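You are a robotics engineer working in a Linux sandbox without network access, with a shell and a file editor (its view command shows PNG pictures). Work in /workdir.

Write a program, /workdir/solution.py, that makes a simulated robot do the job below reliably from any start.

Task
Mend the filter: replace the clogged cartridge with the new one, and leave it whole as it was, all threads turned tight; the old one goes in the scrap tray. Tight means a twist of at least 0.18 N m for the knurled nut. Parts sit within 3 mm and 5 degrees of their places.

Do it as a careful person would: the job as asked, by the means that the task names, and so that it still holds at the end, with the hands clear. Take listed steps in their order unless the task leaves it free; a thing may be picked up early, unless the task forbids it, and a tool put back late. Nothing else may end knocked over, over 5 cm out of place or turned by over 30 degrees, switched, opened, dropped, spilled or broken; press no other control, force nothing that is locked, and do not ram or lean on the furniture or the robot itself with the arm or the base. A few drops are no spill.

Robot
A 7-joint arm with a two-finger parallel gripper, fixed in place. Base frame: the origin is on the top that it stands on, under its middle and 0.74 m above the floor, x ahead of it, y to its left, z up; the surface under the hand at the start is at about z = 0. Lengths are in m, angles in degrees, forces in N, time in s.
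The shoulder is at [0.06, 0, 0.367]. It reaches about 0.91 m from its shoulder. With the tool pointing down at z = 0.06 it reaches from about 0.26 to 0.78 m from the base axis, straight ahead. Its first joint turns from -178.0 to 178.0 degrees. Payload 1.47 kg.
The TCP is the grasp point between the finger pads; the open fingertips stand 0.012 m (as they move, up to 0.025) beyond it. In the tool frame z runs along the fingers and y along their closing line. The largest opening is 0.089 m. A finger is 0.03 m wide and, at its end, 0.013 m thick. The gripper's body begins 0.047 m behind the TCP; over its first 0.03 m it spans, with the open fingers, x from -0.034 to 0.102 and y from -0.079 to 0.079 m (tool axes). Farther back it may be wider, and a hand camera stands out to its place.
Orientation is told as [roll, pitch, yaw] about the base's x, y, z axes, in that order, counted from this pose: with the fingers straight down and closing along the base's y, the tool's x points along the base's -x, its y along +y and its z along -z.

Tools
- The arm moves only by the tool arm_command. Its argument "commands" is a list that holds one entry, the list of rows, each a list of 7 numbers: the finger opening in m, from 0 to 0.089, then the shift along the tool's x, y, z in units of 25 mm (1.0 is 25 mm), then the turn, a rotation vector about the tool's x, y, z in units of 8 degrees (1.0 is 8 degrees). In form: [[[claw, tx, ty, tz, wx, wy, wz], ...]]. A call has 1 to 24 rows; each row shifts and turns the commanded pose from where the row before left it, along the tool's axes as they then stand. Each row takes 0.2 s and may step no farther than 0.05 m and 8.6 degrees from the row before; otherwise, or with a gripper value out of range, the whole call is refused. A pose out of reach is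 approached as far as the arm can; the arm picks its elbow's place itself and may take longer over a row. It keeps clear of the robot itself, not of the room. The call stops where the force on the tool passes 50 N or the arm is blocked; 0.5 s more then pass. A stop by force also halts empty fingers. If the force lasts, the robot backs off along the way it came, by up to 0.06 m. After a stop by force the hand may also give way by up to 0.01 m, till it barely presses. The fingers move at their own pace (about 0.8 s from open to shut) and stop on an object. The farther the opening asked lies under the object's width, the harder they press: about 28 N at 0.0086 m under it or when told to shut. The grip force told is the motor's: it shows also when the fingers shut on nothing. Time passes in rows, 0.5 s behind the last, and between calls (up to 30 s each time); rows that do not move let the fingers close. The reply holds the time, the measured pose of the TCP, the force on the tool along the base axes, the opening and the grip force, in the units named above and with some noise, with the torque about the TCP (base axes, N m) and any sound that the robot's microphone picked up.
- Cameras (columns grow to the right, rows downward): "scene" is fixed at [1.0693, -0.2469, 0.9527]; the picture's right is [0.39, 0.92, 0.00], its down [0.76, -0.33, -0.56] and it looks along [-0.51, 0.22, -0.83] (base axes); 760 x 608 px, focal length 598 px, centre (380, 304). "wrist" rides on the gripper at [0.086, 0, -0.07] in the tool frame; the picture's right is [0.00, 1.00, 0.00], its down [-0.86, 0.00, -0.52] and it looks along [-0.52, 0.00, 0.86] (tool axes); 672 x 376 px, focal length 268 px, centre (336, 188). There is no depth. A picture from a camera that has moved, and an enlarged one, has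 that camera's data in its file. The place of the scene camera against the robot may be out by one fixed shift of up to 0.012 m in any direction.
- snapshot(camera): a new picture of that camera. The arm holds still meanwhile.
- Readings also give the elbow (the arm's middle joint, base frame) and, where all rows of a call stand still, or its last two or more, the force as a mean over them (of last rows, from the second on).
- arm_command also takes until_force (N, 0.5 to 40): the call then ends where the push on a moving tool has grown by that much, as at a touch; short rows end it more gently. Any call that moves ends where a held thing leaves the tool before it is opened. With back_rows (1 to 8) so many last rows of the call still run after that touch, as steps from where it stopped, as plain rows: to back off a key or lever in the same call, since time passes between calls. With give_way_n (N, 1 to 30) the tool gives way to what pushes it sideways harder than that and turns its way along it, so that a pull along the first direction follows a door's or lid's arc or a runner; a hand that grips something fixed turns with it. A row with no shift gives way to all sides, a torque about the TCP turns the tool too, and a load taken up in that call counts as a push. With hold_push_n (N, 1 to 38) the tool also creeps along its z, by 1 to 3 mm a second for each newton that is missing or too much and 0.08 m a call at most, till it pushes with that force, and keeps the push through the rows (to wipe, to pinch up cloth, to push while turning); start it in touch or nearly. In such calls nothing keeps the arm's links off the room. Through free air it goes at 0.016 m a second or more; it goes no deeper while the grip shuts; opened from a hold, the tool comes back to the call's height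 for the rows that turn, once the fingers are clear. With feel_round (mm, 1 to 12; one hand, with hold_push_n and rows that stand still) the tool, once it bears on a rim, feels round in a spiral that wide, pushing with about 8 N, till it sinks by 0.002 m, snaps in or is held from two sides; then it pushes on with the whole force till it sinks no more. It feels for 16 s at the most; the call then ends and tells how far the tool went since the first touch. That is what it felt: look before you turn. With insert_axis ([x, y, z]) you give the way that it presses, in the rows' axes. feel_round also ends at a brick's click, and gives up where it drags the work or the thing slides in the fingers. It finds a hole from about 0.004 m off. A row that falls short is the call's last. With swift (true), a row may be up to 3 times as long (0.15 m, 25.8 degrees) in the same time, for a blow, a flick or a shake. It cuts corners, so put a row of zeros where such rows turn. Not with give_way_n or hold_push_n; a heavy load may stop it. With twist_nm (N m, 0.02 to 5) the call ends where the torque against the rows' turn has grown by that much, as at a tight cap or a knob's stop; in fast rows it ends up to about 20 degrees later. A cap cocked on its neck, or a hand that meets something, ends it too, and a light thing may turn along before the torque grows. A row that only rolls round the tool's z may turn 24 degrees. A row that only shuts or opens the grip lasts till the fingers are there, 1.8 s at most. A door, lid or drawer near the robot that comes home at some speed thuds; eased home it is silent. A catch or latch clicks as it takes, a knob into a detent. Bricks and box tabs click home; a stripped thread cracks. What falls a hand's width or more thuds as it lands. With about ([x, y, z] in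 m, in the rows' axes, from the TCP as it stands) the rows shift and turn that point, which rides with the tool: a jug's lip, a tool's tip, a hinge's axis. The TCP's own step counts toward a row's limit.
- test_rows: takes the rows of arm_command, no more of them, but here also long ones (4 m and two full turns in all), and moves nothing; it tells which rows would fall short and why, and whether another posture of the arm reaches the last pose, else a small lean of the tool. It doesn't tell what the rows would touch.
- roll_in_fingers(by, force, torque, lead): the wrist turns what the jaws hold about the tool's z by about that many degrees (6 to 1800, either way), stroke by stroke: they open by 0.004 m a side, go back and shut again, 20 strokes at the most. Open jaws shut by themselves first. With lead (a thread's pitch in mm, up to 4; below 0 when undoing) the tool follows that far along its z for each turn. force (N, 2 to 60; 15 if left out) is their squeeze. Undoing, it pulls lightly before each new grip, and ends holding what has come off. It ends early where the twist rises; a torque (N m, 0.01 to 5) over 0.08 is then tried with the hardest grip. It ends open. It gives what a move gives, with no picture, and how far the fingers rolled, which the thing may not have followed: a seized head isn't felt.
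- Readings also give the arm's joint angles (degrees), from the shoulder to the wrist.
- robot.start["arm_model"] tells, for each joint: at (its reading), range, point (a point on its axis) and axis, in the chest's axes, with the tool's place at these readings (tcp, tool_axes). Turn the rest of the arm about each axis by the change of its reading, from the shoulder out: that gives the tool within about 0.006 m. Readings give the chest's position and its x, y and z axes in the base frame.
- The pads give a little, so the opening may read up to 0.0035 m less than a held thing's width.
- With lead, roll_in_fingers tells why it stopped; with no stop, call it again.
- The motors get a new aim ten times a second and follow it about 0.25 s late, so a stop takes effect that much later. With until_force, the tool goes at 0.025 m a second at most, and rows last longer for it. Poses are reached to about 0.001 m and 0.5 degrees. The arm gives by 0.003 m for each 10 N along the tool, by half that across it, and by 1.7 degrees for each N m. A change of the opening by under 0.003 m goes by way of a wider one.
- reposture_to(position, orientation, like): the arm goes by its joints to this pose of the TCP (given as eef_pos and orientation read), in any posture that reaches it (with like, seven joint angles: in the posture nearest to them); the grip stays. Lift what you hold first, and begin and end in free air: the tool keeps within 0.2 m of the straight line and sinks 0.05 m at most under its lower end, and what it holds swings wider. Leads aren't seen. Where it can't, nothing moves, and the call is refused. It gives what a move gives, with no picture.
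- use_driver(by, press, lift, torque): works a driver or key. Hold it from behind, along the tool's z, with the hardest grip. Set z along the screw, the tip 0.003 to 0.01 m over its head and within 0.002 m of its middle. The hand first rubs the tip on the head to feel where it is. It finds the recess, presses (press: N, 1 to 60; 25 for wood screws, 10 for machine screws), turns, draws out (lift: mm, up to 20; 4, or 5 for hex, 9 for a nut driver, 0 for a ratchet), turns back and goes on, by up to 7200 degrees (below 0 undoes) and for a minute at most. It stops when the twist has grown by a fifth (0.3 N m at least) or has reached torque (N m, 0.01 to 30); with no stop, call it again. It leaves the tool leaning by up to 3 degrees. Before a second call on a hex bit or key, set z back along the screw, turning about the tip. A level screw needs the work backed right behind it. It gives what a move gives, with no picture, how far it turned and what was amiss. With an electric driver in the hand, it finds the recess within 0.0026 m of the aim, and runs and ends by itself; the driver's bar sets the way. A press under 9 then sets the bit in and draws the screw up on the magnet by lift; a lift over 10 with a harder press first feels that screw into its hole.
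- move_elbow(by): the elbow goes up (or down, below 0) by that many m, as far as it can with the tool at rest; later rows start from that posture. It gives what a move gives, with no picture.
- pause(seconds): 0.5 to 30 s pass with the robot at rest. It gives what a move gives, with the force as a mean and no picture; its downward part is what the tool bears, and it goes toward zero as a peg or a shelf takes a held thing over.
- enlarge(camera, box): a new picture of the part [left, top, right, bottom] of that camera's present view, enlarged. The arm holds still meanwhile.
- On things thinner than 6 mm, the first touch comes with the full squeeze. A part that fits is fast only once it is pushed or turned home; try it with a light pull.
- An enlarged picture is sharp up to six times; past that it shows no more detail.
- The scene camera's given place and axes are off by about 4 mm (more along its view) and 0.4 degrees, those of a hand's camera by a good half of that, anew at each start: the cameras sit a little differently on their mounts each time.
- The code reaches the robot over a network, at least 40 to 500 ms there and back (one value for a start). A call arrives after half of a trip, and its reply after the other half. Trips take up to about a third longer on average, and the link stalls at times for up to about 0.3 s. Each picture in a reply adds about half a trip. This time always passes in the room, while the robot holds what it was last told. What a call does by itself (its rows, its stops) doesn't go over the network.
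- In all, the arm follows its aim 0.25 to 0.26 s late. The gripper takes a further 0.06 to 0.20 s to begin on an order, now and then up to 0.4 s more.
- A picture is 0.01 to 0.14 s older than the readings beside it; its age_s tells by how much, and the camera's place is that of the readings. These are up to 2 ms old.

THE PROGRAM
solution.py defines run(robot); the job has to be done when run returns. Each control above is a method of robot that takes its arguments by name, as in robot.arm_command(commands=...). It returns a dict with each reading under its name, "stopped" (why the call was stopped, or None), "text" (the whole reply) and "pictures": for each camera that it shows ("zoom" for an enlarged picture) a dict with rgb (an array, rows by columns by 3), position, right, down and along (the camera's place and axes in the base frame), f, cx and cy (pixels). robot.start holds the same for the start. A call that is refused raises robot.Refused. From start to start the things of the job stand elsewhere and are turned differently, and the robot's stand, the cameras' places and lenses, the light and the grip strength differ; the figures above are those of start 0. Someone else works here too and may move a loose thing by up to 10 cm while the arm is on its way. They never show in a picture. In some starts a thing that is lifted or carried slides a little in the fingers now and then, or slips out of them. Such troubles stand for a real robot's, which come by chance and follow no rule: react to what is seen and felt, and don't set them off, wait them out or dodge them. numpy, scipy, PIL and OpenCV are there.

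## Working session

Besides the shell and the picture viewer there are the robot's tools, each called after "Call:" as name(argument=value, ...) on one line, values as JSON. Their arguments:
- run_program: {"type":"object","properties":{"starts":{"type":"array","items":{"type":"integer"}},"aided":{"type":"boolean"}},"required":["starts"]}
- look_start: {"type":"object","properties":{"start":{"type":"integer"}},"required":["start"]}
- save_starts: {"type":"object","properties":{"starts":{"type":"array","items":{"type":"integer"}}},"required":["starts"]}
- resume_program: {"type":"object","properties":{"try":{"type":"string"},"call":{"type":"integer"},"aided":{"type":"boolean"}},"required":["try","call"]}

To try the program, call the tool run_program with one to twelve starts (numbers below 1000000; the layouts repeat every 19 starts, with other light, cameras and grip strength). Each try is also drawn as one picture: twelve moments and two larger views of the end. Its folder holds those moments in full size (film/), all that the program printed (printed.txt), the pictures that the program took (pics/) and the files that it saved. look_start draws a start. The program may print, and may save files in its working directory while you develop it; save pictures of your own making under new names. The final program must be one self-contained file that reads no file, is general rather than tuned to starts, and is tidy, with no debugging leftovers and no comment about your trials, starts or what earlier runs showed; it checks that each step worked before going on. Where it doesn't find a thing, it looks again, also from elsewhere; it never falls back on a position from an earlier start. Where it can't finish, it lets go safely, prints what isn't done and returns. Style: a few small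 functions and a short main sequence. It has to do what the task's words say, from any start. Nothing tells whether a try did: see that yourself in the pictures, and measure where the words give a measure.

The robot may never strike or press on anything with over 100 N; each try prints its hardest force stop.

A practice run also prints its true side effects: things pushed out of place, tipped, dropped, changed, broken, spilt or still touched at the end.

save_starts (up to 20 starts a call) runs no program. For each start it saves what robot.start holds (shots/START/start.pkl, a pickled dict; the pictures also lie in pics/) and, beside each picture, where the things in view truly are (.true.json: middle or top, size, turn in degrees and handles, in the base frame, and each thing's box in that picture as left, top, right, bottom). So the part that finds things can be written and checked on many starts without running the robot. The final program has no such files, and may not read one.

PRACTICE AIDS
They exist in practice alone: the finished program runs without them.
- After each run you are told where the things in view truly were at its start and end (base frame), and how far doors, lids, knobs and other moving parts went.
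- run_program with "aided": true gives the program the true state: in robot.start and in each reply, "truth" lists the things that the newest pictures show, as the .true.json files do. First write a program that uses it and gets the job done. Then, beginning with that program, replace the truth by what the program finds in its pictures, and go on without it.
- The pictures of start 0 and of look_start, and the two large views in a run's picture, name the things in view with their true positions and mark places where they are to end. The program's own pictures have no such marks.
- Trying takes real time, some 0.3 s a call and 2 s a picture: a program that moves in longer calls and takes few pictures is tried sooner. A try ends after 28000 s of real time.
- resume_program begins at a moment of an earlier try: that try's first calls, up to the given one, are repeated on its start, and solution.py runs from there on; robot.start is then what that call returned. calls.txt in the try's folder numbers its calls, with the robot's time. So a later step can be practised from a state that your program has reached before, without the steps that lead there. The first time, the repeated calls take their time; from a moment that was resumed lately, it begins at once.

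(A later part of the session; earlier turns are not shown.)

```bash
cd /workdir && sed -n 420,820p dev/src.py
```

```text
def wrist_for(tool):
    """For the tool's pose, with the elbow up: the wrist's place from the shoulder, and its three joint angles."""
    along, reach = tool.R[..., 2], tool.p - at_height(SHOULDER, SHOULDER_HEIGHT)
    hinge = unit(np.cross(UP, reach))
    for _ in range(5):
        wrist = reach - 0.247 * along - 0.076 * np.cross(along, hinge)
        span, level = np.linalg.norm(wrist, axis=-1, keepdims=True), unit(np.cross(UP, wrist))
        dip = 0.222 + np.arccos(np.clip((span ** 2 + FOREARM ** 2 - UPPER_ARM ** 2) / (2 * span * FOREARM), -1, 1))
        forearm = np.cos(dip) * unit(wrist) + np.sin(dip) * np.cross(level, unit(wrist))
        hinge = unit(np.where(along[..., 2:] < -0.98, level, np.cross(forearm, along)))
    twist, roll = angle_about(forearm, level, hinge), angle_about(along, -hinge, tool.R[..., 1])
    return wrist, twist, angle_about(hinge, forearm, along), wrap(roll + twist / 2) - twist / 2


def strain_of(tools):
    """What speaks against each of the tool's poses: the limits of reach and of the wrist, and a stretched wrist."""
    wrist, twist, bend, roll = wrist_for(tools)
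    out = np.hypot(wrist[..., 0], wrist[..., 1])
    return (10 * np.maximum(WRIST_REACH[0] - out, 0) + 10 * np.maximum(np.hypot(out, wrist[..., 2]) - WRIST_REACH[1], 0)
            + np.interp(np.maximum(abs(twist), abs(roll)), [0, 90, 130, 160, 180], [0, 0.008, 0.04, 0.12, 1])
            + np.maximum(20 - bend, 0) * np.where(tools.R[..., 2, 2] < -0.98, 0.0003, 0.01))


def lifted(tool, level):
    """The tool's pose moved up to the level, or as near to it as the arm reaches."""
    x, y, z = wrist_for(tool)[0]
    highest = np.sqrt(max((UPPER_ARM + FOREARM - 0.005) ** 2 - x ** 2 - y ** 2, 0))
    return raised(tool, max(0, min(level - tool.p[2], highest - z)))


class Arm:
    """The robot's moves, grip and hand camera; held is the part in the fingers, hold its pose in the tool's axes."""

    def __init__(self, robot):
        self.robot = robot
        self.read(robot.start)
        self.claw, self.held, self.hold, self.dropped = WIDE_OPEN, None, None, None
        self.white, self.mount = None, np.zeros(6)
        self.camera = View(robot.start['pictures']['wrist'])
        self.eye = compose(inverse(self.pose), self.camera.told)

    def read(self, reply):
        roll, pitch, yaw = reply['orientation']
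        self.pose = Pose(np.array(reply['eef_pos']), about('z', yaw) @ about('y', pitch) @ about('x', roll) @ DOWN)
        self.orientation, self.gap, self.joints = reply['orientation'], reply['finger_gap'], reply['joint angles']
        return reply['stopped'] or ''

    def send(self, steps, **options):
        """Run rows; tells why they were stopped, if they were."""
        stopped = self.read(self.robot.arm_command(commands=[[[self.claw, *step] for step in steps]], **options))
        if self.held and (self.gap < self.held.width / 2 or 'left the tool' in stopped):
            self.dropped, self.held = self.held, None
            raise Failure(f'the {self.dropped.name} slipped out of the fingers')
        return stopped

    def way_to(self, goal, stride):
        """Poses that lead round the base to the goal and keep the wrist within its range."""
        a, b = polar(self.pose), polar(goal)
        a[6] = wrap(a[6] + self.joints[6]) - self.joints[6]
        if abs(wrap(b[6] - a[6])) < 20:
            b[6] = a[6] + wrap(b[6] - a[6])
        d = b - a
        length = np.linalg.norm([np.radians(d[0]) * max(a[1], b[1]), d[1], d[2]])
        angle = abs(d[0]) + abs(d[6]) + np.linalg.norm(d[3:6])
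        return [from_polar(c) for c in np.linspace(a, b, 2 + int(max(length / stride, angle / 8.4)))]

    def follow(self, way, **options):
        """Go along the poses, the first of which is the present one; tells whether something stopped the tool."""
        steps = [compose(inverse(before), after) for before, after in zip(way, way[1:])]
        rows = [[*(p / 0.025).tolist(), *(turn_vector(R) / 8).tolist()] for p, R in steps] + [[0] * 6] * 2
        return any(self.send(rows[i:i + 24], **options) for i in range(0, len(rows), 24))

    def move(self, goal, stride, **options):
        """Go to the goal; tells whether something stopped the tool on the way."""
        for _ in range(3):
            if self.follow(self.way_to(goal, stride), **options):
                return True
            if np.linalg.norm(self.pose.p - goal.p) < 0.005:
                return False
            dbg.log('short', goal.p, self.pose.p, np.round(self.joints))  #dbg
        raise OutOfReach('the arm does not get to its goal')

    def glide(self, goal, stride, **options):
        if self.move(goal, stride, **options):
            dbg.log('MET', goal.p, self.pose.p, options, np.round(self.joints))  #dbg
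            raise Failure('the hand met something on its way')

    def settle(self, goal):
        for _ in range(4):
            p, R = compose(inverse(self.pose), goal)
            if np.linalg.norm(p) < 0.0005 and np.linalg.norm(turn_vector(R)) < 0.4:
                break
            self.lower(compose(self.pose, Pose(0.8 * p, turned(0.8 * turn_vector(R)))), 8)

    def load(self):
        """Points round the held part, in the tool's axes."""
        solids = [*self.held.solids, disc(self.held.radius + 0.005, 0.005, -self.held.height - 0.008)]
        return self.hold.p + 1.1 * np.concatenate([solid.points for solid in solids]) @ self.hold.R.T

    def safe_height(self):
        return 0.17 + (self.held.height + np.linalg.norm(self.hold.p) if self.held else 0.03)

    def rise(self, level=0):
        """Go straight up; where a joint is at its limit, turn the tool upright on the way."""
        goal = lifted(self.pose, max(level, self.safe_height()))
        try:
            if goal.p[2] > self.pose.p[2] + 0.003:
                self.glide(goal, 0.015)
        except OutOfReach:
            self.glide(Pose(goal.p, facing(goal.p, 0).R @ DOWN), 0.015, until_force=10)

    def straighten(self):
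        """Turns of the tool swing the elbow out to the side, where it may meet the room: bring it back up."""
        wrist, twist, bend, roll = wrist_for(self.pose)
        like = [heading(wrist), self.joints[1], 0, self.joints[3], twist, bend, roll]
        if abs(roll) < 150 and abs(np.subtract(like, self.joints)).max() > 25:
            was = np.array(self.joints)  #dbg
            self.rise(self.safe_height() + 0.05)
            with suppress(self.robot.Refused):
                self.read(self.robot.reposture_to(position=self.pose.p.tolist(), orientation=self.orientation,
                                                  like=np.array(like).tolist()))
            dbg.log('  elbow', was.round(), np.round(like), np.round(self.joints))  #dbg

    def travel(self, goal):
        """Go over everything on the bench to above the goal."""
        goal = raised(goal, max(0, self.safe_height() - goal.p[2]))
        level, stride = max(goal.p[2], self.pose.p[2]), 0.015 if self.held else 0.035
        self.rise(level)
        self.glide(lifted(goal, level), stride)
        self.straighten()
        if self.pose.p[2] > goal.p[2] + 0.003:
            self.glide(goal, stride)

    def circle(self, centre, z, turns):
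        """Stop at each of these turns of the wrist, as nearly above the centre as the arm reaches."""
        out = centre[:2] - SHOULDER
        centre = SHOULDER + out * np.clip(np.linalg.norm(out), 0.3, 0.65) / np.linalg.norm(out)
        for turn in sorted(turns, reverse=self.joints[6] < 0):
            p, R = facing(centre, z, turn)
            self.travel(Pose(p, R @ DOWN))
            yield turn

    def lower(self, goal, force=6):
        self.glide(goal, 0.005, until_force=force)

    def touch_down(self, goal, force=4):
        """Sink slowly till something bears the tool; tells how far above the goal that is."""
        self.move(raised(goal, -0.005), 0.0015, until_force=force)
        return self.pose.p[2] - goal.p[2]

    def open(self, width):
        self.claw, self.held = min(width, WIDE_OPEN), None
        self.send([[0] * 6])

    def withdraw(self):
        """Take the hand up and open it wide."""
        self.open(max(self.claw, self.gap + 0.01))
        self.rise()
        self.open(WIDE_OPEN)
        self.straighten()

    def grip(self, part):
        self.claw = 0.0
        self.send([[0] * 6])
        if abs(self.gap - part.width) > 0.004:
            dbg.log('BADGRIP', part.name, self.gap)  #dbg
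            raise Failure(f'the fingers did not get the {part.name}')
        self.held = part

    def roll(self, by, **options):
        """Roll the nut between the fingers along its thread; tells how far, and whether its twist ended that."""
        reply = self.robot.roll_in_fingers(by=float(np.clip(by, -1800, 1800)), force=60,
                                           lead=float(np.sign(by) * PITCH * 1000), **options)
        stopped = self.read(reply)
        self.held = NUT if abs(self.gap - NUT.width) < 0.004 else None
        self.claw = 0.0 if self.held else NUT.width + PLAY
        return reply['fingers rolled'], 'torque' in stopped

    def look(self, point=None, size=None):
        """A picture of the hand camera, enlarged round the point if one is given, with the fingers masked."""
        if point is None:
            picture = self.robot.snapshot(camera='wrist')['pictures']['wrist']
        else:
            self.camera.p, self.camera.R = compose(self.pose, self.eye)
            half, frame = size * self.camera.scale(point), self.camera.colour['dark'].shape[::-1]
            middle = np.clip(self.camera.project(point), 0, frame)
            box = np.clip([middle - half, middle + half], 0, frame)
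            picture = self.robot.enlarge(camera='wrist', box=box.ravel().tolist())['pictures']['zoom']
        view = View(picture, self.white, self.mount)
        inner, tip = self.gap / 2, np.interp(self.gap, [0.04, WIDE_OPEN], [0.027, 0.015])
        for side in (-1, 1):
            finger = [(x, side * y, z) for x in (-0.018, 0.018)
                      for y, z in ((inner, tip), (inner + 0.017, tip), (inner, -0.02), (0.083, -0.045))]
            view.hide(self.pose.p + finger @ self.pose.R.T)
        return view

    def look_past(self):
        """A whole picture of the hand camera, with the held part masked too."""
        view = self.look()
        if self.held:
            view.hide(self.pose.p + self.load() @ self.pose.R.T)
        return view


# ---------------------------------------------------------------- the bench

def cell_of(xy):
    i = np.clip(np.rint((xy[..., :2] - GRID[0, 0]) / CELL).astype(int), 0, len(GRID) - 1)
    return i[..., 1], i[..., 0]


def clear_of(mask):
    """How far each cell lies outside the mask; negative inside it."""
    outside, inside = (cv2.distanceTransform(cells.astype('u1'), cv2.DIST_L2, 5) for cells in (~mask, mask))
    return (outside - inside) * CELL


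def patches_of(mask, shrink, grow):
    return clear_of(clear_of(mask) < -shrink) <= grow


def seen_in(views, colour, least):
    """The cells on which some view shows a low thing of this colour."""
    return np.any([view.plan(view.colour[colour], 0.02) > least for view in views], 0)


def lookouts(centre):
    """The centre, then places round it from which to look again."""
    radial = facing(centre, 0).R[:2, :2]
    return [centre[:2] + radial @ shift for shift in ((0, 0), (0.18, 0), (-0.18, 0), (0, 0.1), (0, -0.1))]


def look_round(arm, centre):
    return [arm.look_past() for _ in arm.circle(centre, max(0.36, arm.safe_height() + 0.11), (-85, 0, 85))]


class Bench:
    """Maps round the filter: the bench's top, what of it is bare now, what is low, the rims, and what may be tall."""

    def __init__(self, housing):
        self.housing, self.mishaps = housing, []
        self.off_axis = distance(GRID, housing.p)
        self.top, self.reserved = np.zeros_like(STAND), False

    def survey(self, arm, centre):
        self.views = look_round(arm, centre)
        self.bare, self.low = np.zeros_like(STAND), np.zeros_like(STAND)
        for view in self.views:
            plain, tinted = (view.plan(mask, 0) > 0.9 for mask in view.surfaces())
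            inner = (clear_of(plain) < -0.012) & (distance(GRID, view.p) < 0.55)
            patches = cv2.connectedComponents(inner.astype('u1'), connectivity=4)[1]
            self.top |= clear_of(inner & np.isin(patches, patches[abs(self.off_axis - 0.12) < 0.02])) <= 0.012
            self.bare |= self.top & (clear_of(inner) <= 0.012) & ~STAND
            self.low |= patches_of(tinted, 0.004, 0.016)
        core = (np.min([distance(GRID, stud) for stud in studs_of(self.housing)], 0) < 0.015) | (self.off_axis < 0.04)
        self.tall = np.where(self.off_axis < FILTER_RADIUS, core, ~(self.bare | self.low)) | STAND
        hose_and_tray = patches_of(seen_in(self.views, 'red', 0.15) | seen_in(self.views, 'blue', 0.22), 0.003, 0.003)
        self.rims = abs(clear_of(patches_of(hose_and_tray, -0.018, -0.018)) + 0.006) < 0.007

    def vacate(self, part, pose):
        """Take the part that is to be picked up out of the maps."""
        itself = (distance(GRID, middle_of(part, pose)) < 0.9 * part.size) & (self.off_axis > FILTER_RADIUS) & ~STAND
        self.tall &= ~itself
        self.bare |= itself & (~self.low | (part.name == NUT.name))

    def heights(self):
        """How high something may stand in or near each cell."""
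        return np.select([clear_of(self.tall) < 0.02, clear_of(~self.bare) < 0.015], [0.15, 0.07], 0)

    def merits(self, part, spare=0):
        """How well each cell suits for the part: bare, near the filter, and far from tall things and the edge."""
        bare = clear_of(~self.bare | (self.off_axis < FILTER_RADIUS)) - part.radius - 0.015
        floor, out = patches_of(self.low, 0.09, 0.09), distance(GRID, SHOULDER)
        merit = (4 * np.minimum(bare, spare) + 0.3 * np.minimum(bare, spare + 0.025) - 0.1 * self.off_axis
                 + 0.3 * np.minimum(clear_of(self.tall), 0.12) + 0.8 * np.minimum(clear_of(floor), 0.14)
                 + np.interp(out, [0.28, 0.36, 0.58, 0.67], [0, 0.024, 0.024, -0.02]) - 0.2 * self.reserved)
        return np.where((bare > 0) & (out > 0.28) & (out < 0.67) & (self.off_axis < 0.4), merit, -np.inf)

    def ease_of(self, part, tools):
        """How well each of the tool's poses suits: room for the hand, no strain, and no mishap there before."""
        fingers = [(x, side * (part.width / 2 + out), z) for x in (-0.015, 0, 0.015) for side in (-1, 1)
                   for out, z in ((0.005, 0.022), (0.018, 0.022), (0.021, 0), (0.036, -0.025))]
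        points = tools.p[..., None, :] + np.r_[HAND, fingers] @ tools.R.swapaxes(-1, -2)
        cells = cell_of(points)
        tall, rims, low = (np.where(points[..., 2] < level, clear_of(mask)[cells], 1)
                           for mask, level in ((self.tall, 0.2), (self.rims, 0.045), (~self.bare, 0.045)))
        room = (np.interp(tall.min(-1), [-0.2, -0.005, 0.008, 0.04], [-1.2, -0.15, 0.04, 0.072])
                + np.interp(rims, [-0.006, 0.003, 0.015], [-0.25, -0.005, 0]).sum(-1)
                + np.interp(low.min(-1), [-0.2, 0, 0.02], [-0.9, 0, 0.01]))
        repeats = sum((distance(tools.p, p) < 0.04) * 0.06 * ((tools.R * R).sum((-1, -2)) > 2.8)
                      + (distance(tools.p, p) < 0.1) * 0.12 * (np.minimum(tools.R[..., 2, 2], R[2, 2]) > -0.98)
                      for p, R in self.mishaps)
        dbg.ease(points, tall.min(-1), rims.min(-1), low.min(-1), tools)  #dbg
        return room - strain_of(tools) - repeats


def best_of(scores):
    return np.unravel_index(scores.argmax(), scores.shape)


def find_tray(views):
    """The middle of the red tray, or None."""
    red = seen_in(views, 'red', 0.15).astype('u1')
    for border in cv2.findContours(cv2.morphologyEx(red, cv2.MORPH_OPEN, np.ones((3, 3))),
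                                   cv2.RETR_EXTERNAL, cv2.CHAIN_APPROX_NONE)[0]:
        middle, size, _ = cv2.minAreaRect(border)
        dbg.log('  tray?', GRID[0, 0] + CELL * np.array(middle), np.sort(size) * CELL)  #dbg
        if abs(np.sort(size) * CELL - TRAY_SIZE).max() < 0.03:
            return GRID[0, 0] + CELL * np.array(middle)


# ---------------------------------------------------------------- finding things

def nut_pair(views):
    """The pose of the hood between two nuts that stand as far apart as the studs, or None."""
    hits = search(views, NUT, GRID[distance(GRID, SHOULDER) < 0.78], [(NUT_SEAT - 0.002, [np.eye(3)])])
    nuts = [pose.p for pose in distinct(hits, lambda a, b: distance(a.p, b.p) < 0.022, 6)]
    for i, a in enumerate(nuts):
        for b in nuts[:i]:
            if abs(distance(a, b) - 2 * STUD_OFFSET) < 0.012:
                return Pose(at_height((a + b) / 2, HOOD_SEAT), about('z', heading(a - b) + 90))


def calibrate(arm, rough):
    """Measure the nuts from several sides: gives the hood's pose, or None, and corrects the hand camera's mount."""
    def housing(x):
        return compose(rough, Pose(at_height(x, 0), about('z', x[2])))

    def miss(x):
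        studs = studs_of(housing(x))
        return np.concatenate([(view.remount(x[3:]).project(studs[k]) - uv) / view.scale(studs[k])
                               for view, k, uv in sights])

    sights = []
    for _ in chain(arm.circle(rough.p, 0.36, (-90, 0, 90)), arm.circle(rough.p, 0.2, (-100, -45, 45, 100))):
        for k, stud in enumerate(studs_of(rough)):
            view = arm.look(stud, 0.024)
            share, nut = best_fit([view], NUT, [Pose(stud, np.eye(3))], [0.006, 0.006, 0.006, 0, 0, 0])
            if share > 0.55:
                sights.append((view, k, view.project(nut.p)))
    if len(sights) < 10:
        return None
    spread = np.array([0.01, 0.01, 5, 0.003, 0.003, 0.005, 0.25, 0.25, 0.25])
    x = least_squares(lambda x: np.r_[np.arcsinh(miss(x) / 0.0003), x / spread], np.zeros(9), x_scale=spread).x
    dbg.log('calib', housing(x).p, heading(housing(x).R[:, 1]), 'mount', x[3:6] * 1000, x[6:], 'rms', miss(x).std() * 1000, len(sights))  #dbg
    if np.median(abs(miss(x))) > 0.0005:
        return None
    arm.mount = x[3:]
    return facing(housing(x).p, HOOD_SEAT, wrap(turn_of(housing(x)), 180))


def guesses(arm, bench, part):
    """Poses in which the part seems to rest on the bench or the filter, as seen from one lookout after another."""
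    every = np.s_[::1, ::1] if part is NUT else np.s_[::2, ::2]
    for centre in lookouts(bench.housing.p):
        bench.survey(arm, centre)
        where = (clear_of(bench.top) < 0.09) & (bench.off_axis < 0.5) & (distance(GRID, SHOULDER) < 0.85)
        hits = [pose for pose in search(bench.views, part, GRID[every][where[every]], part.rests)
                if is_on_bench(part, pose) or distance(pose.p, bench.housing.p) < FILTER_RADIUS]
        yield from distinct(hits, lambda a, b: distance(middle_of(part, a), middle_of(part, b)) < 0.6 * part.size, 4)


def find(arm, bench, part, last, twin):
    """Where the part is now, looking first where it was last; twin is the pose of its like, if there is one."""
    arm.withdraw()
    for guess in chain([last] if last else [], guesses(arm, bench, part)):
        dbg.guess(part, guess)  #dbg
        if not twin or np.linalg.norm(guess.p - twin.p) > 0.025:
            middle = middle_of(part, guess)
            pose = recognise([arm.look(middle, part.size) for _ in arm.circle(middle, 0.29, (-70, 0, 70))], part, guess)
            if pose:
                dbg.log('found', part.name, middle_of(part, pose), 'tilt', tilt_of(pose), 'yaw', heading(pose.R[:, 1]) - 90)  #dbg
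                dbg.truth('   truth', part.name, arm)  #dbg
                half_turned = last and pose.R[:, 1] @ last.R[:, 1] < 0
                return Pose(pose.p, pose.R @ about('z', 180)) if half_turned else pose
    raise Lost(f'the {part.name} is not to be seen')


# ---------------------------------------------------------------- picking up and putting down

def grips_of(part, pose):
    """The ways to grip the part; a nut in a tight spot and a fallen hood have some of their own."""
    if part is NUT:
        return [(NUT, pose), (NUT_BY_EDGE, pose), (NUT_BY_FACES, pose)]
    if part is not HOOD or tilt_of(pose) < 30:
        return [(part, pose)]
    if abs(pose.R[2, 1]) > 0.6:
        return [(HOOD_ACROSS_BAR, Pose(pose.p, pose.R @ about('z', 90)))]
    return [(HOOD_BY_GLASS, pose)] + [(HOOD, pose)] * int(tilt_of(pose) < 115)


def lean_of(hold):
    """How far the fingers lean from the axis of the held part."""
    return np.degrees(np.arctan2(-hold.R[2, 0], -hold.R[2, 2]))


def quarters_for(part, lean):
    """By how many quarter turns from upright a part held at this lean comes to rest when it is put on the bench."""
    return np.ceil((abs(lean - 15) - 62) / 90) * (abs(lean - 15) > 47 + part.rocks[0])
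```

```bash
cd /workdir && sed -n 820,1260p dev/src.py; cat dev/ed.py; cat dev/e8.py
```

```text
def release_tilt(part, lean):
    """The tilt at which a part held at this lean is let go, so that the hand need not slant too far."""
    quarters = quarters_for(part, lean)
    rest, most = -90 * np.sign(lean) * quarters, np.where(quarters, part.rocks[1], part.rocks[0])
    return rest + np.clip(np.clip(lean + rest, -15, 30) - lean - rest, -most, most)


def slant_cost(pitch):
    """The hand may slant farther with its camera up than with its camera down."""
    return np.interp(pitch, [-90, -30, 0, 45, 60, 90], [20, 0.04, 0, 0.05, 0.1, 10])


def plan_grasp(bench, part, pose):
    """The best grasp's score, the part, its pose turned to the closing line that suits the hand, and the lean."""
    has_bar, upright, leans = part.name == HOOD.name, tilt_of(pose) < 15, np.array(part.leans)
    if upright and not is_on_bench(part, pose):
        return 0, part, Pose(pose.p, pose.R if has_bar else cartridge_seat(bench.housing).R), 0
    ends = (0, 180) if 'cartridge' in part.name else (0,)
    flips, spins = np.array(list(product(ends, range(0, 360, 180 if has_bar else 5)))).T[..., None]
    R = pose.R @ about('x', flips) @ about('z', spins)
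    tops = middle_of(part, pose) + part.height / 2 * R[..., 2]
    tools = grasp_of(part, Pose(tops, R), leans)
    flaws = (slant_cost(np.degrees(np.arctan2(tools.R[..., 2, 0], -tools.R[..., 2, 2]))) + 3 * abs(tools.R[..., 2, 1])
             + slant_cost(leans + release_tilt(part, leans)) + 0.225 * quarters_for(part, leans)
             + 0.001 * spins * has_bar * upright + 7 * part.aside)
    bench.vacate(part, pose)
    scores = bench.ease_of(part, tools) - flaws
    i, k = best_of(scores)
    dbg.way(bench, part, (i, k))  #dbg
    return scores[i, k], part, Pose(tops[i, 0], R[i, 0]), leans[k]


def pick(arm, bench, part, pose):
    """Come down on the part, see that it is still there, grip it and lift it clear."""
    _, part, pose, lean = max((plan_grasp(bench, *grip) for grip in grips_of(part, pose)), key=itemgetter(0))
    dbg.log('pick', part.name, 'EDGE' * (part is NUT_BY_EDGE) + 'FACES' * (part is NUT_BY_FACES), 'lean', lean, 'turn', turn_of(pose), 'tilt', tilt_of(pose), 'width', part.width)  #dbg
    hover, arm.dropped = raised(grasp_of(part, pose, lean), 0.06), None
    arm.travel(hover)
    arm.open(part.width + 2 * PLAY)
    arm.lower(hover)
    upward = abs(pose.R[2])
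    share, pose = best_fit([arm.look(middle_of(part, pose), part.size)], part, [pose],
                           np.r_[0.005 * (1.1 - upward), 3 * upward])
    if share < 0.4:
        raise Failure(f'the {part.name} is no longer where it was seen')
    grasp = grasp_of(part, pose, lean)
    arm.open(part.width + PLAY)
    arm.lower(raised(grasp, 0.03))
    arm.settle(raised(grasp, 0.03))
    if arm.move(grasp, 0.005, until_force=6):
        dbg.log('MET shallow', grasp.p, arm.pose.p)  #dbg
        if arm.pose.p[2] > grasp.p[2] + 0.007:
            raise Failure(f'the fingers do not get down to the {part.name}')
        grasp = raised(arm.pose, 0.002)
    arm.settle(grasp)
    arm.hold = compose(inverse(grasp), pose)
    arm.grip(part)
    if arm.move(raised(arm.pose, 0.035), 0.004, until_force=15):
        arm.open(part.width + PLAY)
        raise Failure(f'the {part.name} does not come free')


def carry(arm, bench, goal):
    """Take the held part to above the goal, no higher than what stands on the way asks."""
    way, body = arm.way_to(goal, 0.011), np.r_[HAND, arm.load()]
    points = np.array([p + body @ R.T for p, R in way])
    needed = np.array([p[2] for p, _ in way]) + (bench.heights()[cell_of(points)] + 0.01 - points[..., 2]).max(1)
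    needed[[0, -1]] = np.maximum(needed[[0, -1]], [arm.pose.p[2], goal.p[2] + 0.05])
    rows = np.arange(len(way))
    levels = (needed - 0.02 * abs(rows - rows[:, None])).max(1)
    levels = np.minimum(np.maximum.accumulate(levels), np.maximum.accumulate(levels[::-1])[::-1])
    way = [Pose(at_height(p, level), R) for (p, R), level in zip(way, levels)]
    dbg.log('carry', arm.held.name, len(way), '%.2f m' % distance(way[0].p, goal.p), levels[np.linspace(0, len(way) - 1, 7).astype(int)] - goal.p[2] * 0)  #dbg
    dbg.maybe_drop(arm, way)  #dbg
    if arm.follow(arm.way_to(way[0], 0.015) + way[1:]):
        dbg.log('MET carrying', arm.pose.p, np.round(arm.joints))  #dbg
        raise Failure('the hand met something on its way')


def best_place(arm, bench, spots, merit, tilts):
    """The pose in which to put the held part on one of the spots; laid down, it must be easy to take at a slant."""
    part, lean = arm.held, lean_of(arm.hold)
    R = facing(spots[:, None, None], 0, TURNS[:, None]).R @ about('y', tilts)
    p = at_height(spots[:, None, None] + part.height / 2 * R[..., :2, 2], 0) + depth_of(part, R)[..., None] * UP
    tools = compose(Pose(p, R), inverse(arm.hold))
    scores = merit[:, None, None] - 0.002 * abs(tilts)
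    if abs(tilts[0]) > 60 and part is not NUT_BY_FACES:
        slant = about('y', np.clip(lean, -25 - part.rocks[0], 45 + part.rocks[0]) - lean)
        scores = scores + bench.ease_of(part, Pose(tools.p, tools.R @ slant))
    best = best_of(scores + bench.ease_of(part, tools))
    dbg.way(bench, part, best)  #dbg
    return Pose(p[best], R[best])


def place_on_bench(arm, bench):
    part, tilt = arm.held, release_tilt(arm.held, lean_of(arm.hold))
    merit = bench.merits(part, (0.8 * part.size - part.radius) * (abs(tilt) > 45)) - 0.25 * distance(GRID, arm.pose.p)
    spots = GRID[::4, ::4][np.isfinite(merit[::4, ::4])]
    return best_place(arm, bench, spots, merit[cell_of(spots)], np.array([tilt])) if len(spots) else None


def place_in_tray(arm, bench):
    tray = find_tray(bench.views)
    if tray is not None:
        spots = GRID[distance(GRID, tray) < 0.02]
        return best_place(arm, bench, spots, -0.3 * distance(spots, tray), np.arange(0, 35, 5))


def is_free(view, surface, point, radius):
    """Whether all that the view shows round the point is the wanted surface."""
    shown = np.isfinite(view.plan(blurred(view.colour['dark'], 2), 0)) & (distance(GRID, point) < radius)
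    dbg.log('landing', shown.sum(), np.sum(view.plan(surface(view), 0)[shown] < 0.5))  #dbg
    return np.sum(view.plan(surface(view), 0)[shown] < 0.5) <= 0.15 * shown.sum()


def lands(arm, bench, pose, surface):
    """Carry the held part to the pose, see that the place is still free, and lower it; tells whether it got down."""
    part, tool = arm.held, compose(pose, inverse(arm.hold))
    dbg.log('place', part.name, pose.p, 'tilt', tilt_of(pose), 'turn', turn_of(pose))  #dbg
    carry(arm, bench, tool)
    if (is_free(arm.look_past(), surface, middle_of(part, pose), part.radius + 0.012)
            and not arm.move(raised(tool, 0.025), 0.005, until_force=4) and arm.touch_down(tool) < 0.014):
        dbg.log('set down', part.name, arm.pose.p[2] - tool.p[2])  #dbg
        return True
    dbg.event('LANDING', part.name, arm.pose.p[2] - tool.p[2])  #dbg
    bench.mishaps.append(tool)
    return False


def set_down(choose, surface, arm, bench):
    """Leave the held part at the place that choose finds, looking round anew when two places have failed."""
    part = arm.held
    for centre in lookouts(bench.housing.p):
        for _ in range(2):
            pose = choose(arm, bench)
            if pose and lands(arm, bench, pose, surface):
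                arm.open(part.width + PLAY)
                return squared(part, pose, 45)
        bench.survey(arm, centre)
    raise Failure(f'no place was found for the {part.name}')


park = partial(set_down, place_on_bench, lambda view: view.surfaces()[0])
scrap = partial(set_down, place_in_tray, lambda view: view.colour['red'] > 0.08)


def aim_at(arm, seat):
    """Measure how the held part sits in the fingers; gives the tool's pose that brings it to the seat."""
    part, guess = arm.held, compose(arm.pose, arm.hold)
    view = arm.look(guess.p - 0.2 * part.height * UP, 0.7 * part.size)
    share, pose = best_fit([view], part, [raised(guess, -slide) for slide in (0, 0.005, 0.01)],
                           [0.003, 0.001, 0.004, 0.5, 2, 1 * (part is HOOD)])
    dbg.log('hold', part.name, compose(inverse(arm.pose), pose).p * 1000, turn_vector(compose(inverse(arm.pose), pose).R @ DOWN), share)  #dbg
    dbg.truth('   in hand', part.name, arm)  #dbg
    if share > 0.4:
        arm.hold = compose(inverse(arm.pose), pose)
    return compose(seat, inverse(arm.hold))


def insert(seat, depth, arm, bench):
    """Lower the held part to its seat, over a stud or spigot that it meets at this depth above it."""
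    part = arm.held
    carry(arm, bench, compose(seat, inverse(arm.hold)))
    goal = aim_at(arm, seat)
    for _ in range(4):
        arm.lower(raised(goal, depth + 0.008))
        goal = aim_at(arm, seat)
        arm.settle(raised(goal, depth + 0.004))
        left = arm.touch_down(goal, 5)
        dbg.log('touch', part.name, left * 1000, (arm.pose.p - goal.p)[:2] * 1000)  #dbg
        if left > depth - 0.005:
            arm.send([[0] * 6] * 5, hold_push_n=5, feel_round=4, insert_axis=(-UP @ arm.pose.R).tolist())
            left = arm.pose.p[2] - goal.p[2]
            dbg.log('feel', part.name, left * 1000, (arm.pose.p - goal.p)[:2] * 1000)  #dbg
        if 0.003 < left < depth - 0.003:
            left = arm.touch_down(Pose(at_height(arm.pose.p, goal.p[2]), arm.pose.R), 10)
            dbg.log('push', part.name, left * 1000, (arm.pose.p - goal.p)[:2] * 1000)  #dbg
        if left < 0.004:
            arm.open(part.width + PLAY)
            return seat
        dbg.event('INSERT', part.name, left)  #dbg
        arm.glide(Pose(at_height(arm.pose.p, goal.p[2] + depth + 0.008), arm.pose.R), 0.004)
    raise Failure(f'the {part.name} does not go to its seat')


# ---------------------------------------------------------------- the nuts

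def over_nut(arm, stud, turn):
    """Put the open fingers round the nut on this stud; tells how far the nut stands above its seat."""
    seat = facing(stud, NUT_SEAT, turn)
    hover = raised(grasp_of(NUT, seat), 0.047)
    arm.open(NUT.width + 2 * PLAY)
    arm.travel(hover)
    share, nut = best_fit([arm.look(stud, 0.028)], NUT, [seat, raised(seat, THREAD_LENGTH)],
                          [1e-4, 1e-4, 0.005, 0, 0, 0])
    dbg.log('height', (nut.p - stud) * 1000, share)  #dbg
    if share < 0.4:
        raise Failure('there is no nut on the stud')
    grasp = raised(grasp_of(NUT, seat), max(nut.p[2] - NUT_SEAT, 0))
    arm.hold = compose(inverse(grasp_of(NUT, seat)), seat)
    arm.open(NUT.width + PLAY)
    arm.lower(grasp)
    arm.settle(grasp)
    return nut.p[2] - NUT_SEAT


def unscrew(arm, stud):
    """Turn the nut off its stud and lift it clear."""
    for _ in range(TRIES):
        left = max(THREAD_LENGTH - over_nut(arm, stud, -70), 0)
        arm.roll(-360 * (left / PITCH + 1))
        dbg.nut('undo', arm, stud)  #dbg
        if arm.held and not arm.move(raised(arm.pose, 0.02), 0.004, until_force=10):
            return
    raise Failure('the nut does not come off')


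def run_down(arm, stud):
    """Screw the nut to a quarter turn above the hood, counting the turns and checking the count by eye."""
    left = THREAD_LENGTH
    for _ in range(TRIES):
        seen = over_nut(arm, stud, 70)
        left = left if abs(seen - left) < PITCH else seen
        rolled, stiff = arm.roll(max(360 * left / PITCH - 90, 6), torque=TIGHT)
        dbg.nut('down', arm, stud)  #dbg
        left -= PITCH * rolled / 360
        if left < (PITCH if stiff else 0.3 * PITCH):
            return
    raise Failure('the nut does not go down its thread')


def nip_up(arm, stud):
    """Turn the nut a little farther; tells whether it sits on the hood and bears the twist."""
    seated = over_nut(arm, stud, 70) < 1.5 * PITCH
    _, stiff = arm.roll(45, torque=TIGHT)
    dbg.nut('alt%d' % (distance(stud, SHOULDER) * 1000), arm, stud)  #dbg
    return seated and stiff


# ---------------------------------------------------------------- bringing a part to its place

def take(arm, bench, part, pose):
    """Get the part into the fingers: a nut on a stud is unscrewed, anything else is picked up."""
    for stud in studs_of(bench.housing):
        if part is NUT and distance(pose.p, stud) < 0.004 and abs(pose.p[2] - stud[2]) < 0.011:
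            return unscrew(arm, stud)
    pick(arm, bench, part, pose)


def bring(job, part, pose, leave, arrived, twin=None):
    """Find the part, take it and leave it, till it is seen to have arrived; gives its pose there.

    A part that could only be taken at a slant, or that would not go to its place, is first stood on the bench.
    """
    arm, bench = job.arm, job.bench
    for _ in range(TRIES):
        try:
            stuck = arm.held
            if not stuck:
                pose = find(arm, bench, part, pose, twin)
                if arrived(pose):
                    return pose
            bench.survey(arm, pose.p)
            if not stuck:
                take(arm, bench, part, pose)
            well_held = not stuck and arm.held is part and abs(lean_of(arm.hold) - 10) < 23
            pose = (leave if well_held else park)(arm, bench)
        except Failure as trouble:
            dbg.event('RETRY', trouble, arm.pose.p); dbg.trace()  #dbg
            print(f'Trying again: {trouble}.')
            bench.mishaps.append(arm.pose)
    raise Failure(f'the {part.name} does not get to its place')


def put_aside(job, part, pose, twin=None):
    def arrived(pose):
        return is_on_bench(part, pose) and distance(middle_of(part, pose), job.housing.p) > FILTER_RADIUS + part.radius

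    return bring(job, part, pose, park, arrived, twin)


def put_in(job, part, pose, seat, meets, twin=None):
    """Bring the part to its seat; it meets the stud or spigot when its top is at the given height."""
    def arrived(pose):
        return np.linalg.norm(pose.p - seat.p) < 0.003 and tilt_of(pose) < 5

    return bring(job, part, pose, partial(insert, seat, meets - seat.p[2]), arrived, twin)


# ---------------------------------------------------------------- the steps

def find_the_filter(job):
    arm = job.arm
    scene = View(arm.robot.start['pictures']['scene'])
    rough = nut_pair([scene])
    in_view = scene.p - scene.R[:, 2] * scene.p[2] / scene.R[2, 2]
    for centre in [*([rough.p] if rough else []), *lookouts(in_view)]:
        arm.white = None
        views = look_round(arm, centre)
        arm.white, rough = views[0].white, nut_pair(views)
        job.housing = rough and calibrate(arm, rough)
        if job.housing:
            job.bench = Bench(job.housing)
            return
    raise Lost('the filter with its two nuts is not to be seen')


def take_the_nuts_off(job):
    """Unscrew the nuts and lay them on the bench, keeping the best place there free for the hood."""
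    job.bench.survey(job.arm, job.housing.p)
    job.bench.reserved = distance(GRID, GRID[best_of(job.bench.merits(HOOD))]) < 0.085
    job.nuts = [facing(stud, NUT_SEAT) for stud in studs_of(job.housing)]
    for k in (0, 1):
        job.nuts[k] = put_aside(job, NUT, job.nuts[k], twin=job.nuts[1 - k])
    job.bench.reserved = False


def take_the_hood_off(job):
    job.hood = put_aside(job, HOOD, job.housing)


def scrap_the_clogged_cartridge(job):
    """Stand the old cartridge in the tray; one that fell into it is taken up again and set down."""
    def arrived(pose):
        tray = find_tray(look_round(job.arm, pose.p)) if is_on_bench(OLD, pose) and job.arm.dropped is not OLD else None
        return tray is not None and distance(middle_of(OLD, pose), tray) < 0.06

    bring(job, OLD, cartridge_seat(job.housing), scrap, arrived)


def put_the_new_cartridge_in(job):
    put_in(job, NEW, None, cartridge_seat(job.housing), SPIGOT_TIP + NEW.height)


def put_the_hood_on(job):
    put_in(job, HOOD, job.hood, job.housing, STUD_TIP + 0.008)


def put_the_nuts_on(job):
    for k, stud in enumerate(studs_of(job.housing)):
        start = facing(stud, NUT_SEAT + THREAD_LENGTH)
        job.nuts[k] = put_in(job, NUT, job.nuts[k], start, STUD_TIP + NUT.height, twin=job.nuts[1 - k])
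        run_down(job.arm, stud)


def tighten_the_nuts(job):
    """Turn the nuts by turns, so that the hood stays level, till both have borne the twist in three rounds."""
    rounds = 0
    for _ in range(2 * TRIES):
        rounds += all([nip_up(job.arm, stud) for stud in studs_of(job.housing)])
        if rounds == 3:
            return
    raise Failure('the nuts do not get tight')


def clear_the_hand(job):
    """Leave whatever is held on the bench, and take the hand away."""
    arm = job.arm
    for _ in range(3):
        try:
            if arm.held:
                job.bench.survey(arm, job.housing.p)
                park(arm, job.bench)
            arm.withdraw()
            return arm.rise(0.28)
        except (Failure, arm.robot.Refused) as trouble:
            print(f'The hand is not clear: {trouble}.')


def run(robot):
    robot = dbg.wrap(robot)  #dbg
    job = SimpleNamespace(arm=Arm(robot))
    to_do = [find_the_filter, take_the_nuts_off, take_the_hood_off, scrap_the_clogged_cartridge,
             put_the_new_cartridge_in, put_the_hood_on, put_the_nuts_on, tighten_the_nuts]
    try:
        while to_do:
            dbg.log('=====', to_do[0].__name__)  #dbg
            to_do[0](job)
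            to_do.pop(0)
        print('The filter is mended.')
    except (Failure, Lost, robot.Refused) as trouble:
        dbg.trace()  #dbg
        print(f'Stopped: {trouble}. Not done:', ', '.join(step.__name__.replace('_', ' ') for step in to_do))
    clear_the_hand(job)
s=open('/workdir/dev/src.py').read()
def rep(a,b):
    global s
    assert s.count(a)==1,(s.count(a),a)
    s=s.replace(a,b)
def between(a,b,new):
    global s
    i=s.index(a); j=s.index(b,i); s=s[:i]+new+s[j:]
def save(): open('/workdir/dev/src.py','w').write(s)
def run(robot):
    robot=dbg.wrap(robot); job=SimpleNamespace(arm=Arm(robot))
    def nuts(job):
        for k,stud in enumerate(studs_of(job.housing)):
            dbg.drops['nut']=0
            job.nuts[k]=put_in(job,NUT,job.nuts[k],facing(stud,NUT_SEAT+THREAD_LENGTH),STUD_TIP+NUT.height,twin=job.nuts[1-k]); job.arm.withdraw()
    plan=[(find_the_filter,{}),(take_the_nuts_off,{'nut':(.5,2)}),(take_the_hood_off,{'hood':(.4,1)}),(scrap_the_clogged_cartridge,{'clogged':(.4,1)}),
          (put_the_new_cartridge_in,{'new':(.4,1)}),(put_the_hood_on,{'hood':(.4,1)}),(nuts,{'nut':(.3,1)})]
    for step,drop in plan:
        dbg.DROP=drop; dbg.drops.clear(); dbg.log('=====',step.__name__)
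        try: step(job)
        except (Failure,Lost,robot.Refused) as e:
            dbg.trace(); dbg.log('FAILED',step.__name__,e); sys.stdout.write('FAILED %s %s\n'%(step.__name__,e)); clear_the_hand(job)
            return
    sys.stdout.write('OK drops\n')
import sys
print=lambda *a,**k: sys.modules['builtins'].print(*a,**k) if 'file' in k else None
```

```bash
cd /workdir && cat dev/e12.py; for d in runs/041_*; do echo $d; grep -hE "feel|push|touch" $d/log.txt | tail -n 22 | cut -c1-150; done | head -120
```

```text
def run(robot):
    robot=dbg.wrap(robot); job=SimpleNamespace(arm=Arm(robot)); arm=job.arm
    find_the_filter(job); take_the_nuts_off(job); bench=job.bench
    rng=np.random.default_rng(1); seat=job.housing; depth=STUD_TIP+.008-seat.p[2]; out=[]
    try:
        bench.survey(arm,seat.p); pick(arm,bench,HOOD,seat); k=0
        for n in range(16):
            goal=aim_at(arm,seat); a=n*2.4; d=np.array([np.cos(a),np.sin(a),0])*.001
            goal=Pose(goal.p+d,goal.R)
            arm.settle(raised(goal,depth+.004)); left=arm.touch_down(goal,5); s='%d:%.1f'%(np.degrees(a)%360,left*1000)
            if .003<left<depth-.005:
                k+=1; t=dbg.last['time']; m=(0,2,4)[k%3]
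                if m: arm.send([[0]*6]*5,hold_push_n=8,feel_round=m,insert_axis=(-UP@arm.pose.R).tolist()); left=arm.pose.p[2]-goal.p[2]; dbg.log(dbg.last['text'][:600])
                else: left=arm.touch_down(Pose(at_height(arm.pose.p,goal.p[2]),arm.pose.R),10)
                s+='>%s %.1f (%.0fs)'%('push' if not m else 'feel%d'%m,left*1000,dbg.last['time']-t)
            out.append(s)
            arm.glide(Pose(at_height(arm.pose.p,goal.p[2]+depth+.008),arm.pose.R),.004)
        insert(seat,depth,arm,bench)
    except (Failure,Lost,robot.Refused) as e:
        out.append('FAILED %s'%e)
    print(' | '.join(out)); clear_the_hand(job)
runs/041_start72
the tool went since the first touch: [0.0003, 0.0019, 0.0]
the tool went since the first touch: [0.001, 0.0019, -0.0091]
the tool went since the first touch: [0.0009, -0.0008, -0.0053]
the tool went since the first touch: [-0.0004, 0.0006, -0.009]
the tool went since the first touch: [0.0, 0.0009, -0.009]
the tool went since the first touch: [-0.0002, 0.0005, -0.0088]
 902.7 touch hood -0.3696 [1.074 0.8156]
runs/041_start87
the tool went since the first touch: [-0.0008, -0.0009, -0.009]
the tool went since the first touch: [0.0026, 0.0002, -0.0007]
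the tool went since the first touch: [-0.0005, -0.0009, -0.0089]
the tool went since the first touch: [-0.0012, -0.0005, -0.0093]
 942.2 touch hood 8.505 [1.433 -0.2394]
 943.9 push hood 8.405 [1.433 -0.2394]
 957.5 touch hood 8.65 [-0.4443 1.281]
 960.4 push hood -0.15 [-0.2443 1.481]
runs/041_start90
the tool went since the first touch: [-0.0003, 0.0016, -0.008]
the tool went since the first touch: [0.0004, -0.0008, -0.0003]
1055.0 touch hood -0.1267 [-0.6932 -0.1896]
runs/041_start91
the tool went since the first touch: [-0.0008, 0.0001, -0.009]
the tool went since the first touch: [-0.0019, 0.0006, -0.009]
the tool went since the first touch: [-0.0011, 0.0033, -0.0064]
the tool went since the first touch: [-0.0024, 0.0037, -0.0059]
 900.1 touch hood 8.663 [-0.3759 -0.9046]
 903.3 push hood -0.1366 [0.1241 -0.5046]
runs/041_start95
the tool went since the first touch: [-0.0006, -0.0004, -0.009]
the tool went since the first touch: [-0.0007, -0.0002, -0.0089]
the tool went since the first touch: [-0.0009, 0.0009, -0.0002]
the tool went since the first touch: [-0.0009, -0.0004, -0.0092]
the tool went since the first touch: [-0.0008, 0.0004, -0.0089]
the tool went since the first touch: [-0.0001, -0.0024, -0.0089]
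 985.5 touch hood 7.488 [0.538 0.5262]
 988.5 push hood -0.6121 [0.638 0.4262]
runs/041_start98
the tool went since the first touch: [-0.0007, -0.0001, -0.009]
the tool went since the first touch: [0.0002, -0.0008, -0.0091]
the tool went since the first touch: [-0.0009, -0.0002, -0.0089]
the tool went since the first touch: [-0.0005, 0.0008, -0.0089]
the tool went since the first touch: [0.0001, 0.0008, -0.0005]
the tool went since the first touch: [-0.0002, -0.0007, -0.0082]
 956.2 touch hood -0.0364 [0.5175 -0.821]
```

```bash
cd /workdir && for d in runs/040_* runs/035_*; do echo $d; grep -hE " (feel|push|touch) |INSERT" $d/log.txt | cut -c1-100 | awk '{printf "%s | ", $0} END{print ""}' | sed 's/  */ /g' | cut -c1-900; done
```

```text
runs/040_start112
 867.8 touch new cartridge -0.1059 [0.729 0.0056] | 953.5 touch hood 28.43 [-0.3007 0.9266] | 959.0 feel hood -0.5661 [0.7993 0.5266] | 1040.4 touch nut 12.85 [-0.342 -0.2435] | 1044.1 feel nut -0.655 [-0.842 -0.4435] | 1295.6 touch nut -1.035 [-1.321 -0.2237] | 
runs/040_start87
 880.9 touch new cartridge 0.2462 [-0.3077 0.1098] | 972.3 touch hood 8.798 [-0.36 1.121] | 973.8 push hood 8.498 [-0.56 1.721] | 973.8 !! INSERT hood 0.0085 | 988.6 touch hood -0.1845 [-0.6078 0.0838] | 1173.5 touch nut -0.4162 [-0.1866 0.0347] | 1427.3 touch nut -0.5189 [-0.3872 -0.0291] | 
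runs/040_start90
1064.1 touch new cartridge 0.4047 [0.49 -0.6097] | 1162.7 touch hood 8.554 [0.9047 -0.1565] | 1165.8 push hood -0.4461 [0.2047 -0.5565] | 1263.3 touch nut 12.71 [-0.0977 0.7612] | 1267.1 feel nut -0.4902 [-0.5977 1.261] | 1577.4 touch nut 12.03 [-0.3852 0.194] | 1596.1 feel nut -2.071 [-0.6852 1.194] | 
runs/040_start91
 932.6 touch new cartridge -0.0656 [-0.0988 -0.8377] | 1034.5 touch hood 7.579 [-0.9926 0.4519] | 1037.5 push hood -0.5212 [-0.0926 -0.5481] | 1132.2 touch nut 13.32 [0.1742 0.0584] | 1136.6 feel nut -0.9834 [-1.226 1.058] | 1408.0 touch nut -0.2572 [-0.6175 0.4061] | 
runs/040_start92
 914.0 touch new cartridge 12.57 [-0.146 0.1704] | 918.5 feel new cartridge -1.727 [0.054 2.27] | 1011.5 touch hood 0.0246 [-0.6214 -0.6044] | 1101.9 touch nut 12.94 [-0.1323 -0.3517] | 1106.4 feel nut -1.159 [0.5677 1.548] | 1381.2 touch nut 13.13 [0.2429 -0.9333] | 1387.8 feel nut -1.17 [0.6429 1.567] | 
runs/040_start93
 883.2 touch new cartridge -0.028 [0.4236 -0.4708] | 975.2 touch hood 0.2355 [-0.1112 0.0039] | 1053.6 touch nut -0.3803 [-0.439 -0.2307] | 1303.3 touch nut 12.67 [0.5667 -0.0659] | 1321.7 feel nut -1.433 [-1.133 0.2341] | 
runs/040_start94
1002.2 touch new cartridge 0.1344 [0.5355 0.5001] | 1212.3 touch hood 0.1168 [-0.3916 0.8139] | 1295.3 touch nut -0.2592 [-0.1988 -0.0257] | 1546.4 touch nut 12.6 [-0.107 -0.4379] | 1549.9 feel nut -0.4953 [-1.107 -0.1379] | 
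runs/040_start95
1125.8 touch new cartridge 0.2621 [0.74 -0.0011] | 1232.8 touch hood 8.652 [0.2292 0.559] | 1234.7 push hood 8.752 [0.5292 0.559] | 1234.7 !! INSERT hood 0.0088 | 1250.1 touch hood 8.541 [0.4829 0.363] | 1252.0 push hood 8.441 [0.9829 0.463] | 1252.0 !! INSERT hood 0.0084 | 1265.9 touch hood 7.853 [0.7625 0.3012] | 1267.5 push hood 7.753 [0.9625 0.3012] | 1267.5 !! INSERT hood 0.0078 | 1285.8 touch hood -0.8315 [0.2841 -0.3043] | 1385.5 touch nut 12.92 [-0.2086 0.3389] | 1393.6 feel nut 0.0181 [-1.209 0.5389] | 1658.1 touch nut 12.52 [-0.8508 0.2491] | 1662.0 feel nut -0.9764 [-1.651 -0.2509] | 
runs/040_start96
1091.0 touch new cartridge -0.0802 [0.154 0.6307] | 1191.4 touch hood 0.6635 [-0.8749 0.5749] | 1282.5 touch nut 12.13 [-0.7906 -0.5544] | 1296.8 feel nut -0.7651 [-0.4906 -1.654] | 1570.3 touch nut 13.26 [-0.0193 0.9619] | 1574.9 feel nut -0.7443 [-1.419 -0.5381] | 
runs/040_start97
1072.5 touch new cartridge -0.2612 [0.409 0.0659] | 1160.5 touch hood -0.3776 [0.1728 0.0807] | 1247.2 touch nut 12.81 [-0.3078 0.0168] | 1250.8 feel nut -0.9893 [-1.208 -0.2832] | 1501.5 touch nut 12.95 [0.4342 -0.2473] | 1507.4 feel nut -1.347 [-1.366 -0.5473] | 
runs/040_start98
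1029.9 touch new cartridge 0.2199 [-0.414 0.4878] | 1128.9 touch hood 7.952 [-0.0962 0.1668] | 1130.6 push hood 7.753 [0.4038 -0.0332] | 1130.6 !! INSERT hood 0.0078 | 1142.9 touch hood 8.523 [0.5301 0.2564] | 1144.5 push hood 8.423 [0.3301 0.2564] | 1144.5 !! INSERT hood 0.0084 | 1159.1 touch hood 0.0591 [-0.8158 0.3767] | 1250.0 touch nut 12.86 [-0.4109 -0.0414] | 1268.5 feel nut -0.5393 [-1.511 -0.0414] | 1545.3 touch nut 12.7 [0.3612 -0.206] | 1550.5 feel nut -1.301 [-1.139 -0.006] | 
runs/040_start99
 859.5 touch new cartridge -0.8615 [-0.6789 -0.4188] | 954.5 touch hood -0.246 [-0.9491 -0.1018] | 1124.5 touch nut 12.38 [-0.419 -0.492] | 1142.9 feel nut -0.5165 [-0.619 0.608] | 1395.8 touch nut 12.82 [1.476 0.2283] | 1402.8 feel nut -0.9761 [-1.424 0.4283] | 
runs/035_start75
 954.6 touch new cartridge -0.2601 [0.1871 -0.0125] | 1058.8 touch hood -0.3154 [-0.1529 0.7438] | 1143.9 touch nut 0.0936 [0.1363 0.0269] | 1416.6 touch nut 13.28 [0.4297 -0.3263] | 1421.4 feel nut -0.5207 [-1.17 -0.1263] | 
runs/035_start76
 963.8 touch new cartridge 0.16 [0.6774 0.234] | 1071.7 touch hood 0.1573 [-0.1319 -1.113] | 1168.3 touch nut -0.0264 [-0.5712 0.3524] | 1434.9 touch nut 12.78 [-0.1678 0.7751] | 1438.8 feel nut -0.3179 [-0.6678 0.5751] | 
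runs/035_start77
 964.2 touch new cartridge 0.2761 [0.2437 0.6874] | 1047.3 touch hood -0.5633 [-0.6596 0.6189] | 1129.9 touch nut 13.28 [0.7212 -0.4944] | 1135.1 feel nut -0.6227 [-0.7788 -0.5944] | 1381.0 touch nut 13.34 [0.1434 0.4823] | 1385.6 feel nut -0.8616 [-1.057 -0.8177] | 
runs/035_start78
1013.9 touch new cartridge 0.2458 [1.001 0.4141] | 1096.4 touch hood -0.7208 [-0.2925 0.0667] | 1177.0 touch nut 13.32 [0.7521 -0.0549] | 1180.6 feel nut -0.675 [-0.7479 -0.4549] | 1415.3 touch nut 11.89 [-0.4772 -0.2061] | 1433.9 feel nut -0.9057 [-1.077 -1.506] | 
runs/035_start79
 999.8 touch new cartridge 0.254 [0.4395 0.0652] | 1098.7 touch hood 0.0218 [-0.5349 0.786] | 1192.9 touch nut 12.76 [-0.776 -0.1861] | 1196.6 feel nut -1.039 [-1.376 0.1139] | 1465.6 touch nut 13.15 [0.243 -0.121] | 1470.5 feel nut -0.9512 [-1.357 -0.121] | 
runs/035_start80
 858.1 touch new cartridge 0.0788 [0.5016 0.1571] | 950.2 touch hood -0.5604 [-0.1517 0.6884] | 1030.0 touch nut 13.36 [0.48 0.6955] | 1034.0 feel nut -0.1353 [-0.32 -0.1045] | 1281.1 touch nut 12.98 [0.0235 0.1293] | 1285.5 feel nut -1.117 [-1.776 0.2293] | 
runs/035_start81
 984.0 touch new cartridge -0.4679 [-0.0243 0.0106] | 1089.0 touch hood -0.0163 [1.28 -0.3822] | 1180.1 touch nut 13.2 [-0.1905 1.114] | 1185.5 feel nut -0.9977 [-1.49 -1.086] | 1447.0 touch nut 12.41 [1.488 -0.5058] | 1452.5 feel nut -1.391 [-1.012 -1.406] | 
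runs/035_start83
1223.0 touch new cartridge -0.1989 [-0.1634 0.8738] | 1307.8 touch hood 8.106 [-0.518 0.6004] | 1310.6 push hood -0.6938 [-0.918 0.1004] | 1983.1 touch nut 12.26 [-1.017 0.1018] | 1988.0 feel nut -1.841 [-0.217 2.102] | 2243.3 touch nut 13.56 [0.4628 -1.641] | 2247.9 feel nut -0.6403 [-0.5372 0.6587] | 
runs/035_start84
 935.8 touch new cartridge -0.0565 [0.2053 -0.1894] | 1017.4 touch hood -0.0423 [-0.0944 0.8994] | 1090.0 touch nut 13.56 [0.22 -0.0392] | 1093.6 feel nut 0.2592 [-0.48 -0.5392] | 1334.7 touch nut 13.16 [0.5848 0.176] | 1339.6 feel nut -0.942 [-1.315 -1.024] | 
runs/035_start85
 994.8 touch new cartridge 0.119 [0.7703 -0.3202] | 1102.9 touch hood 0.1121 [0.2796 0.4121] | 1200.7 touch nut 13.01 [-0.7043 -0.0517] | 1204.2 feel nut -0.2942 [-0.9043 0.1483] | 1463.6 touch nut 12.93 [0.7866 -0.489] | 1469.8 feel nut -1.067 [-1.713 -0.089] | 
runs/035_start86
 929.8 touch new cartridge -0.0564 [0.0016 0.0113] | 1013.4 touch hood -0.2404 [-0.8128 0.5649] | 1085.0 touch nut 13.51 [0.5463 -0.2146] | 1089.4 feel nut -0.6875 [-1.054 -0.6146] | 1334.8 touch nut 12.66 [0.7342 0.2371] | 1339.6 feel nut -1.337 [-1.266 -0.9629] | 
runs/035_start89
 857.4 touch new cartridge -0.0099 [0.8037 0.8304] | 939.3 touch hood 8.662 [0.7148 0.2045] | 942.3 push hood -0.1375 [1.115 0.4045] | 1021.9 touch nut 13.33 [-0.0557 -0.243] | 1025.5 feel nut -0.4672 [-0.7557 -0.043] | 1264.9 touch nut 13.76 [1.02 -1.374] | 1270.3 feel nut 0.1642 [-0.8803 -0.174] | 
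```

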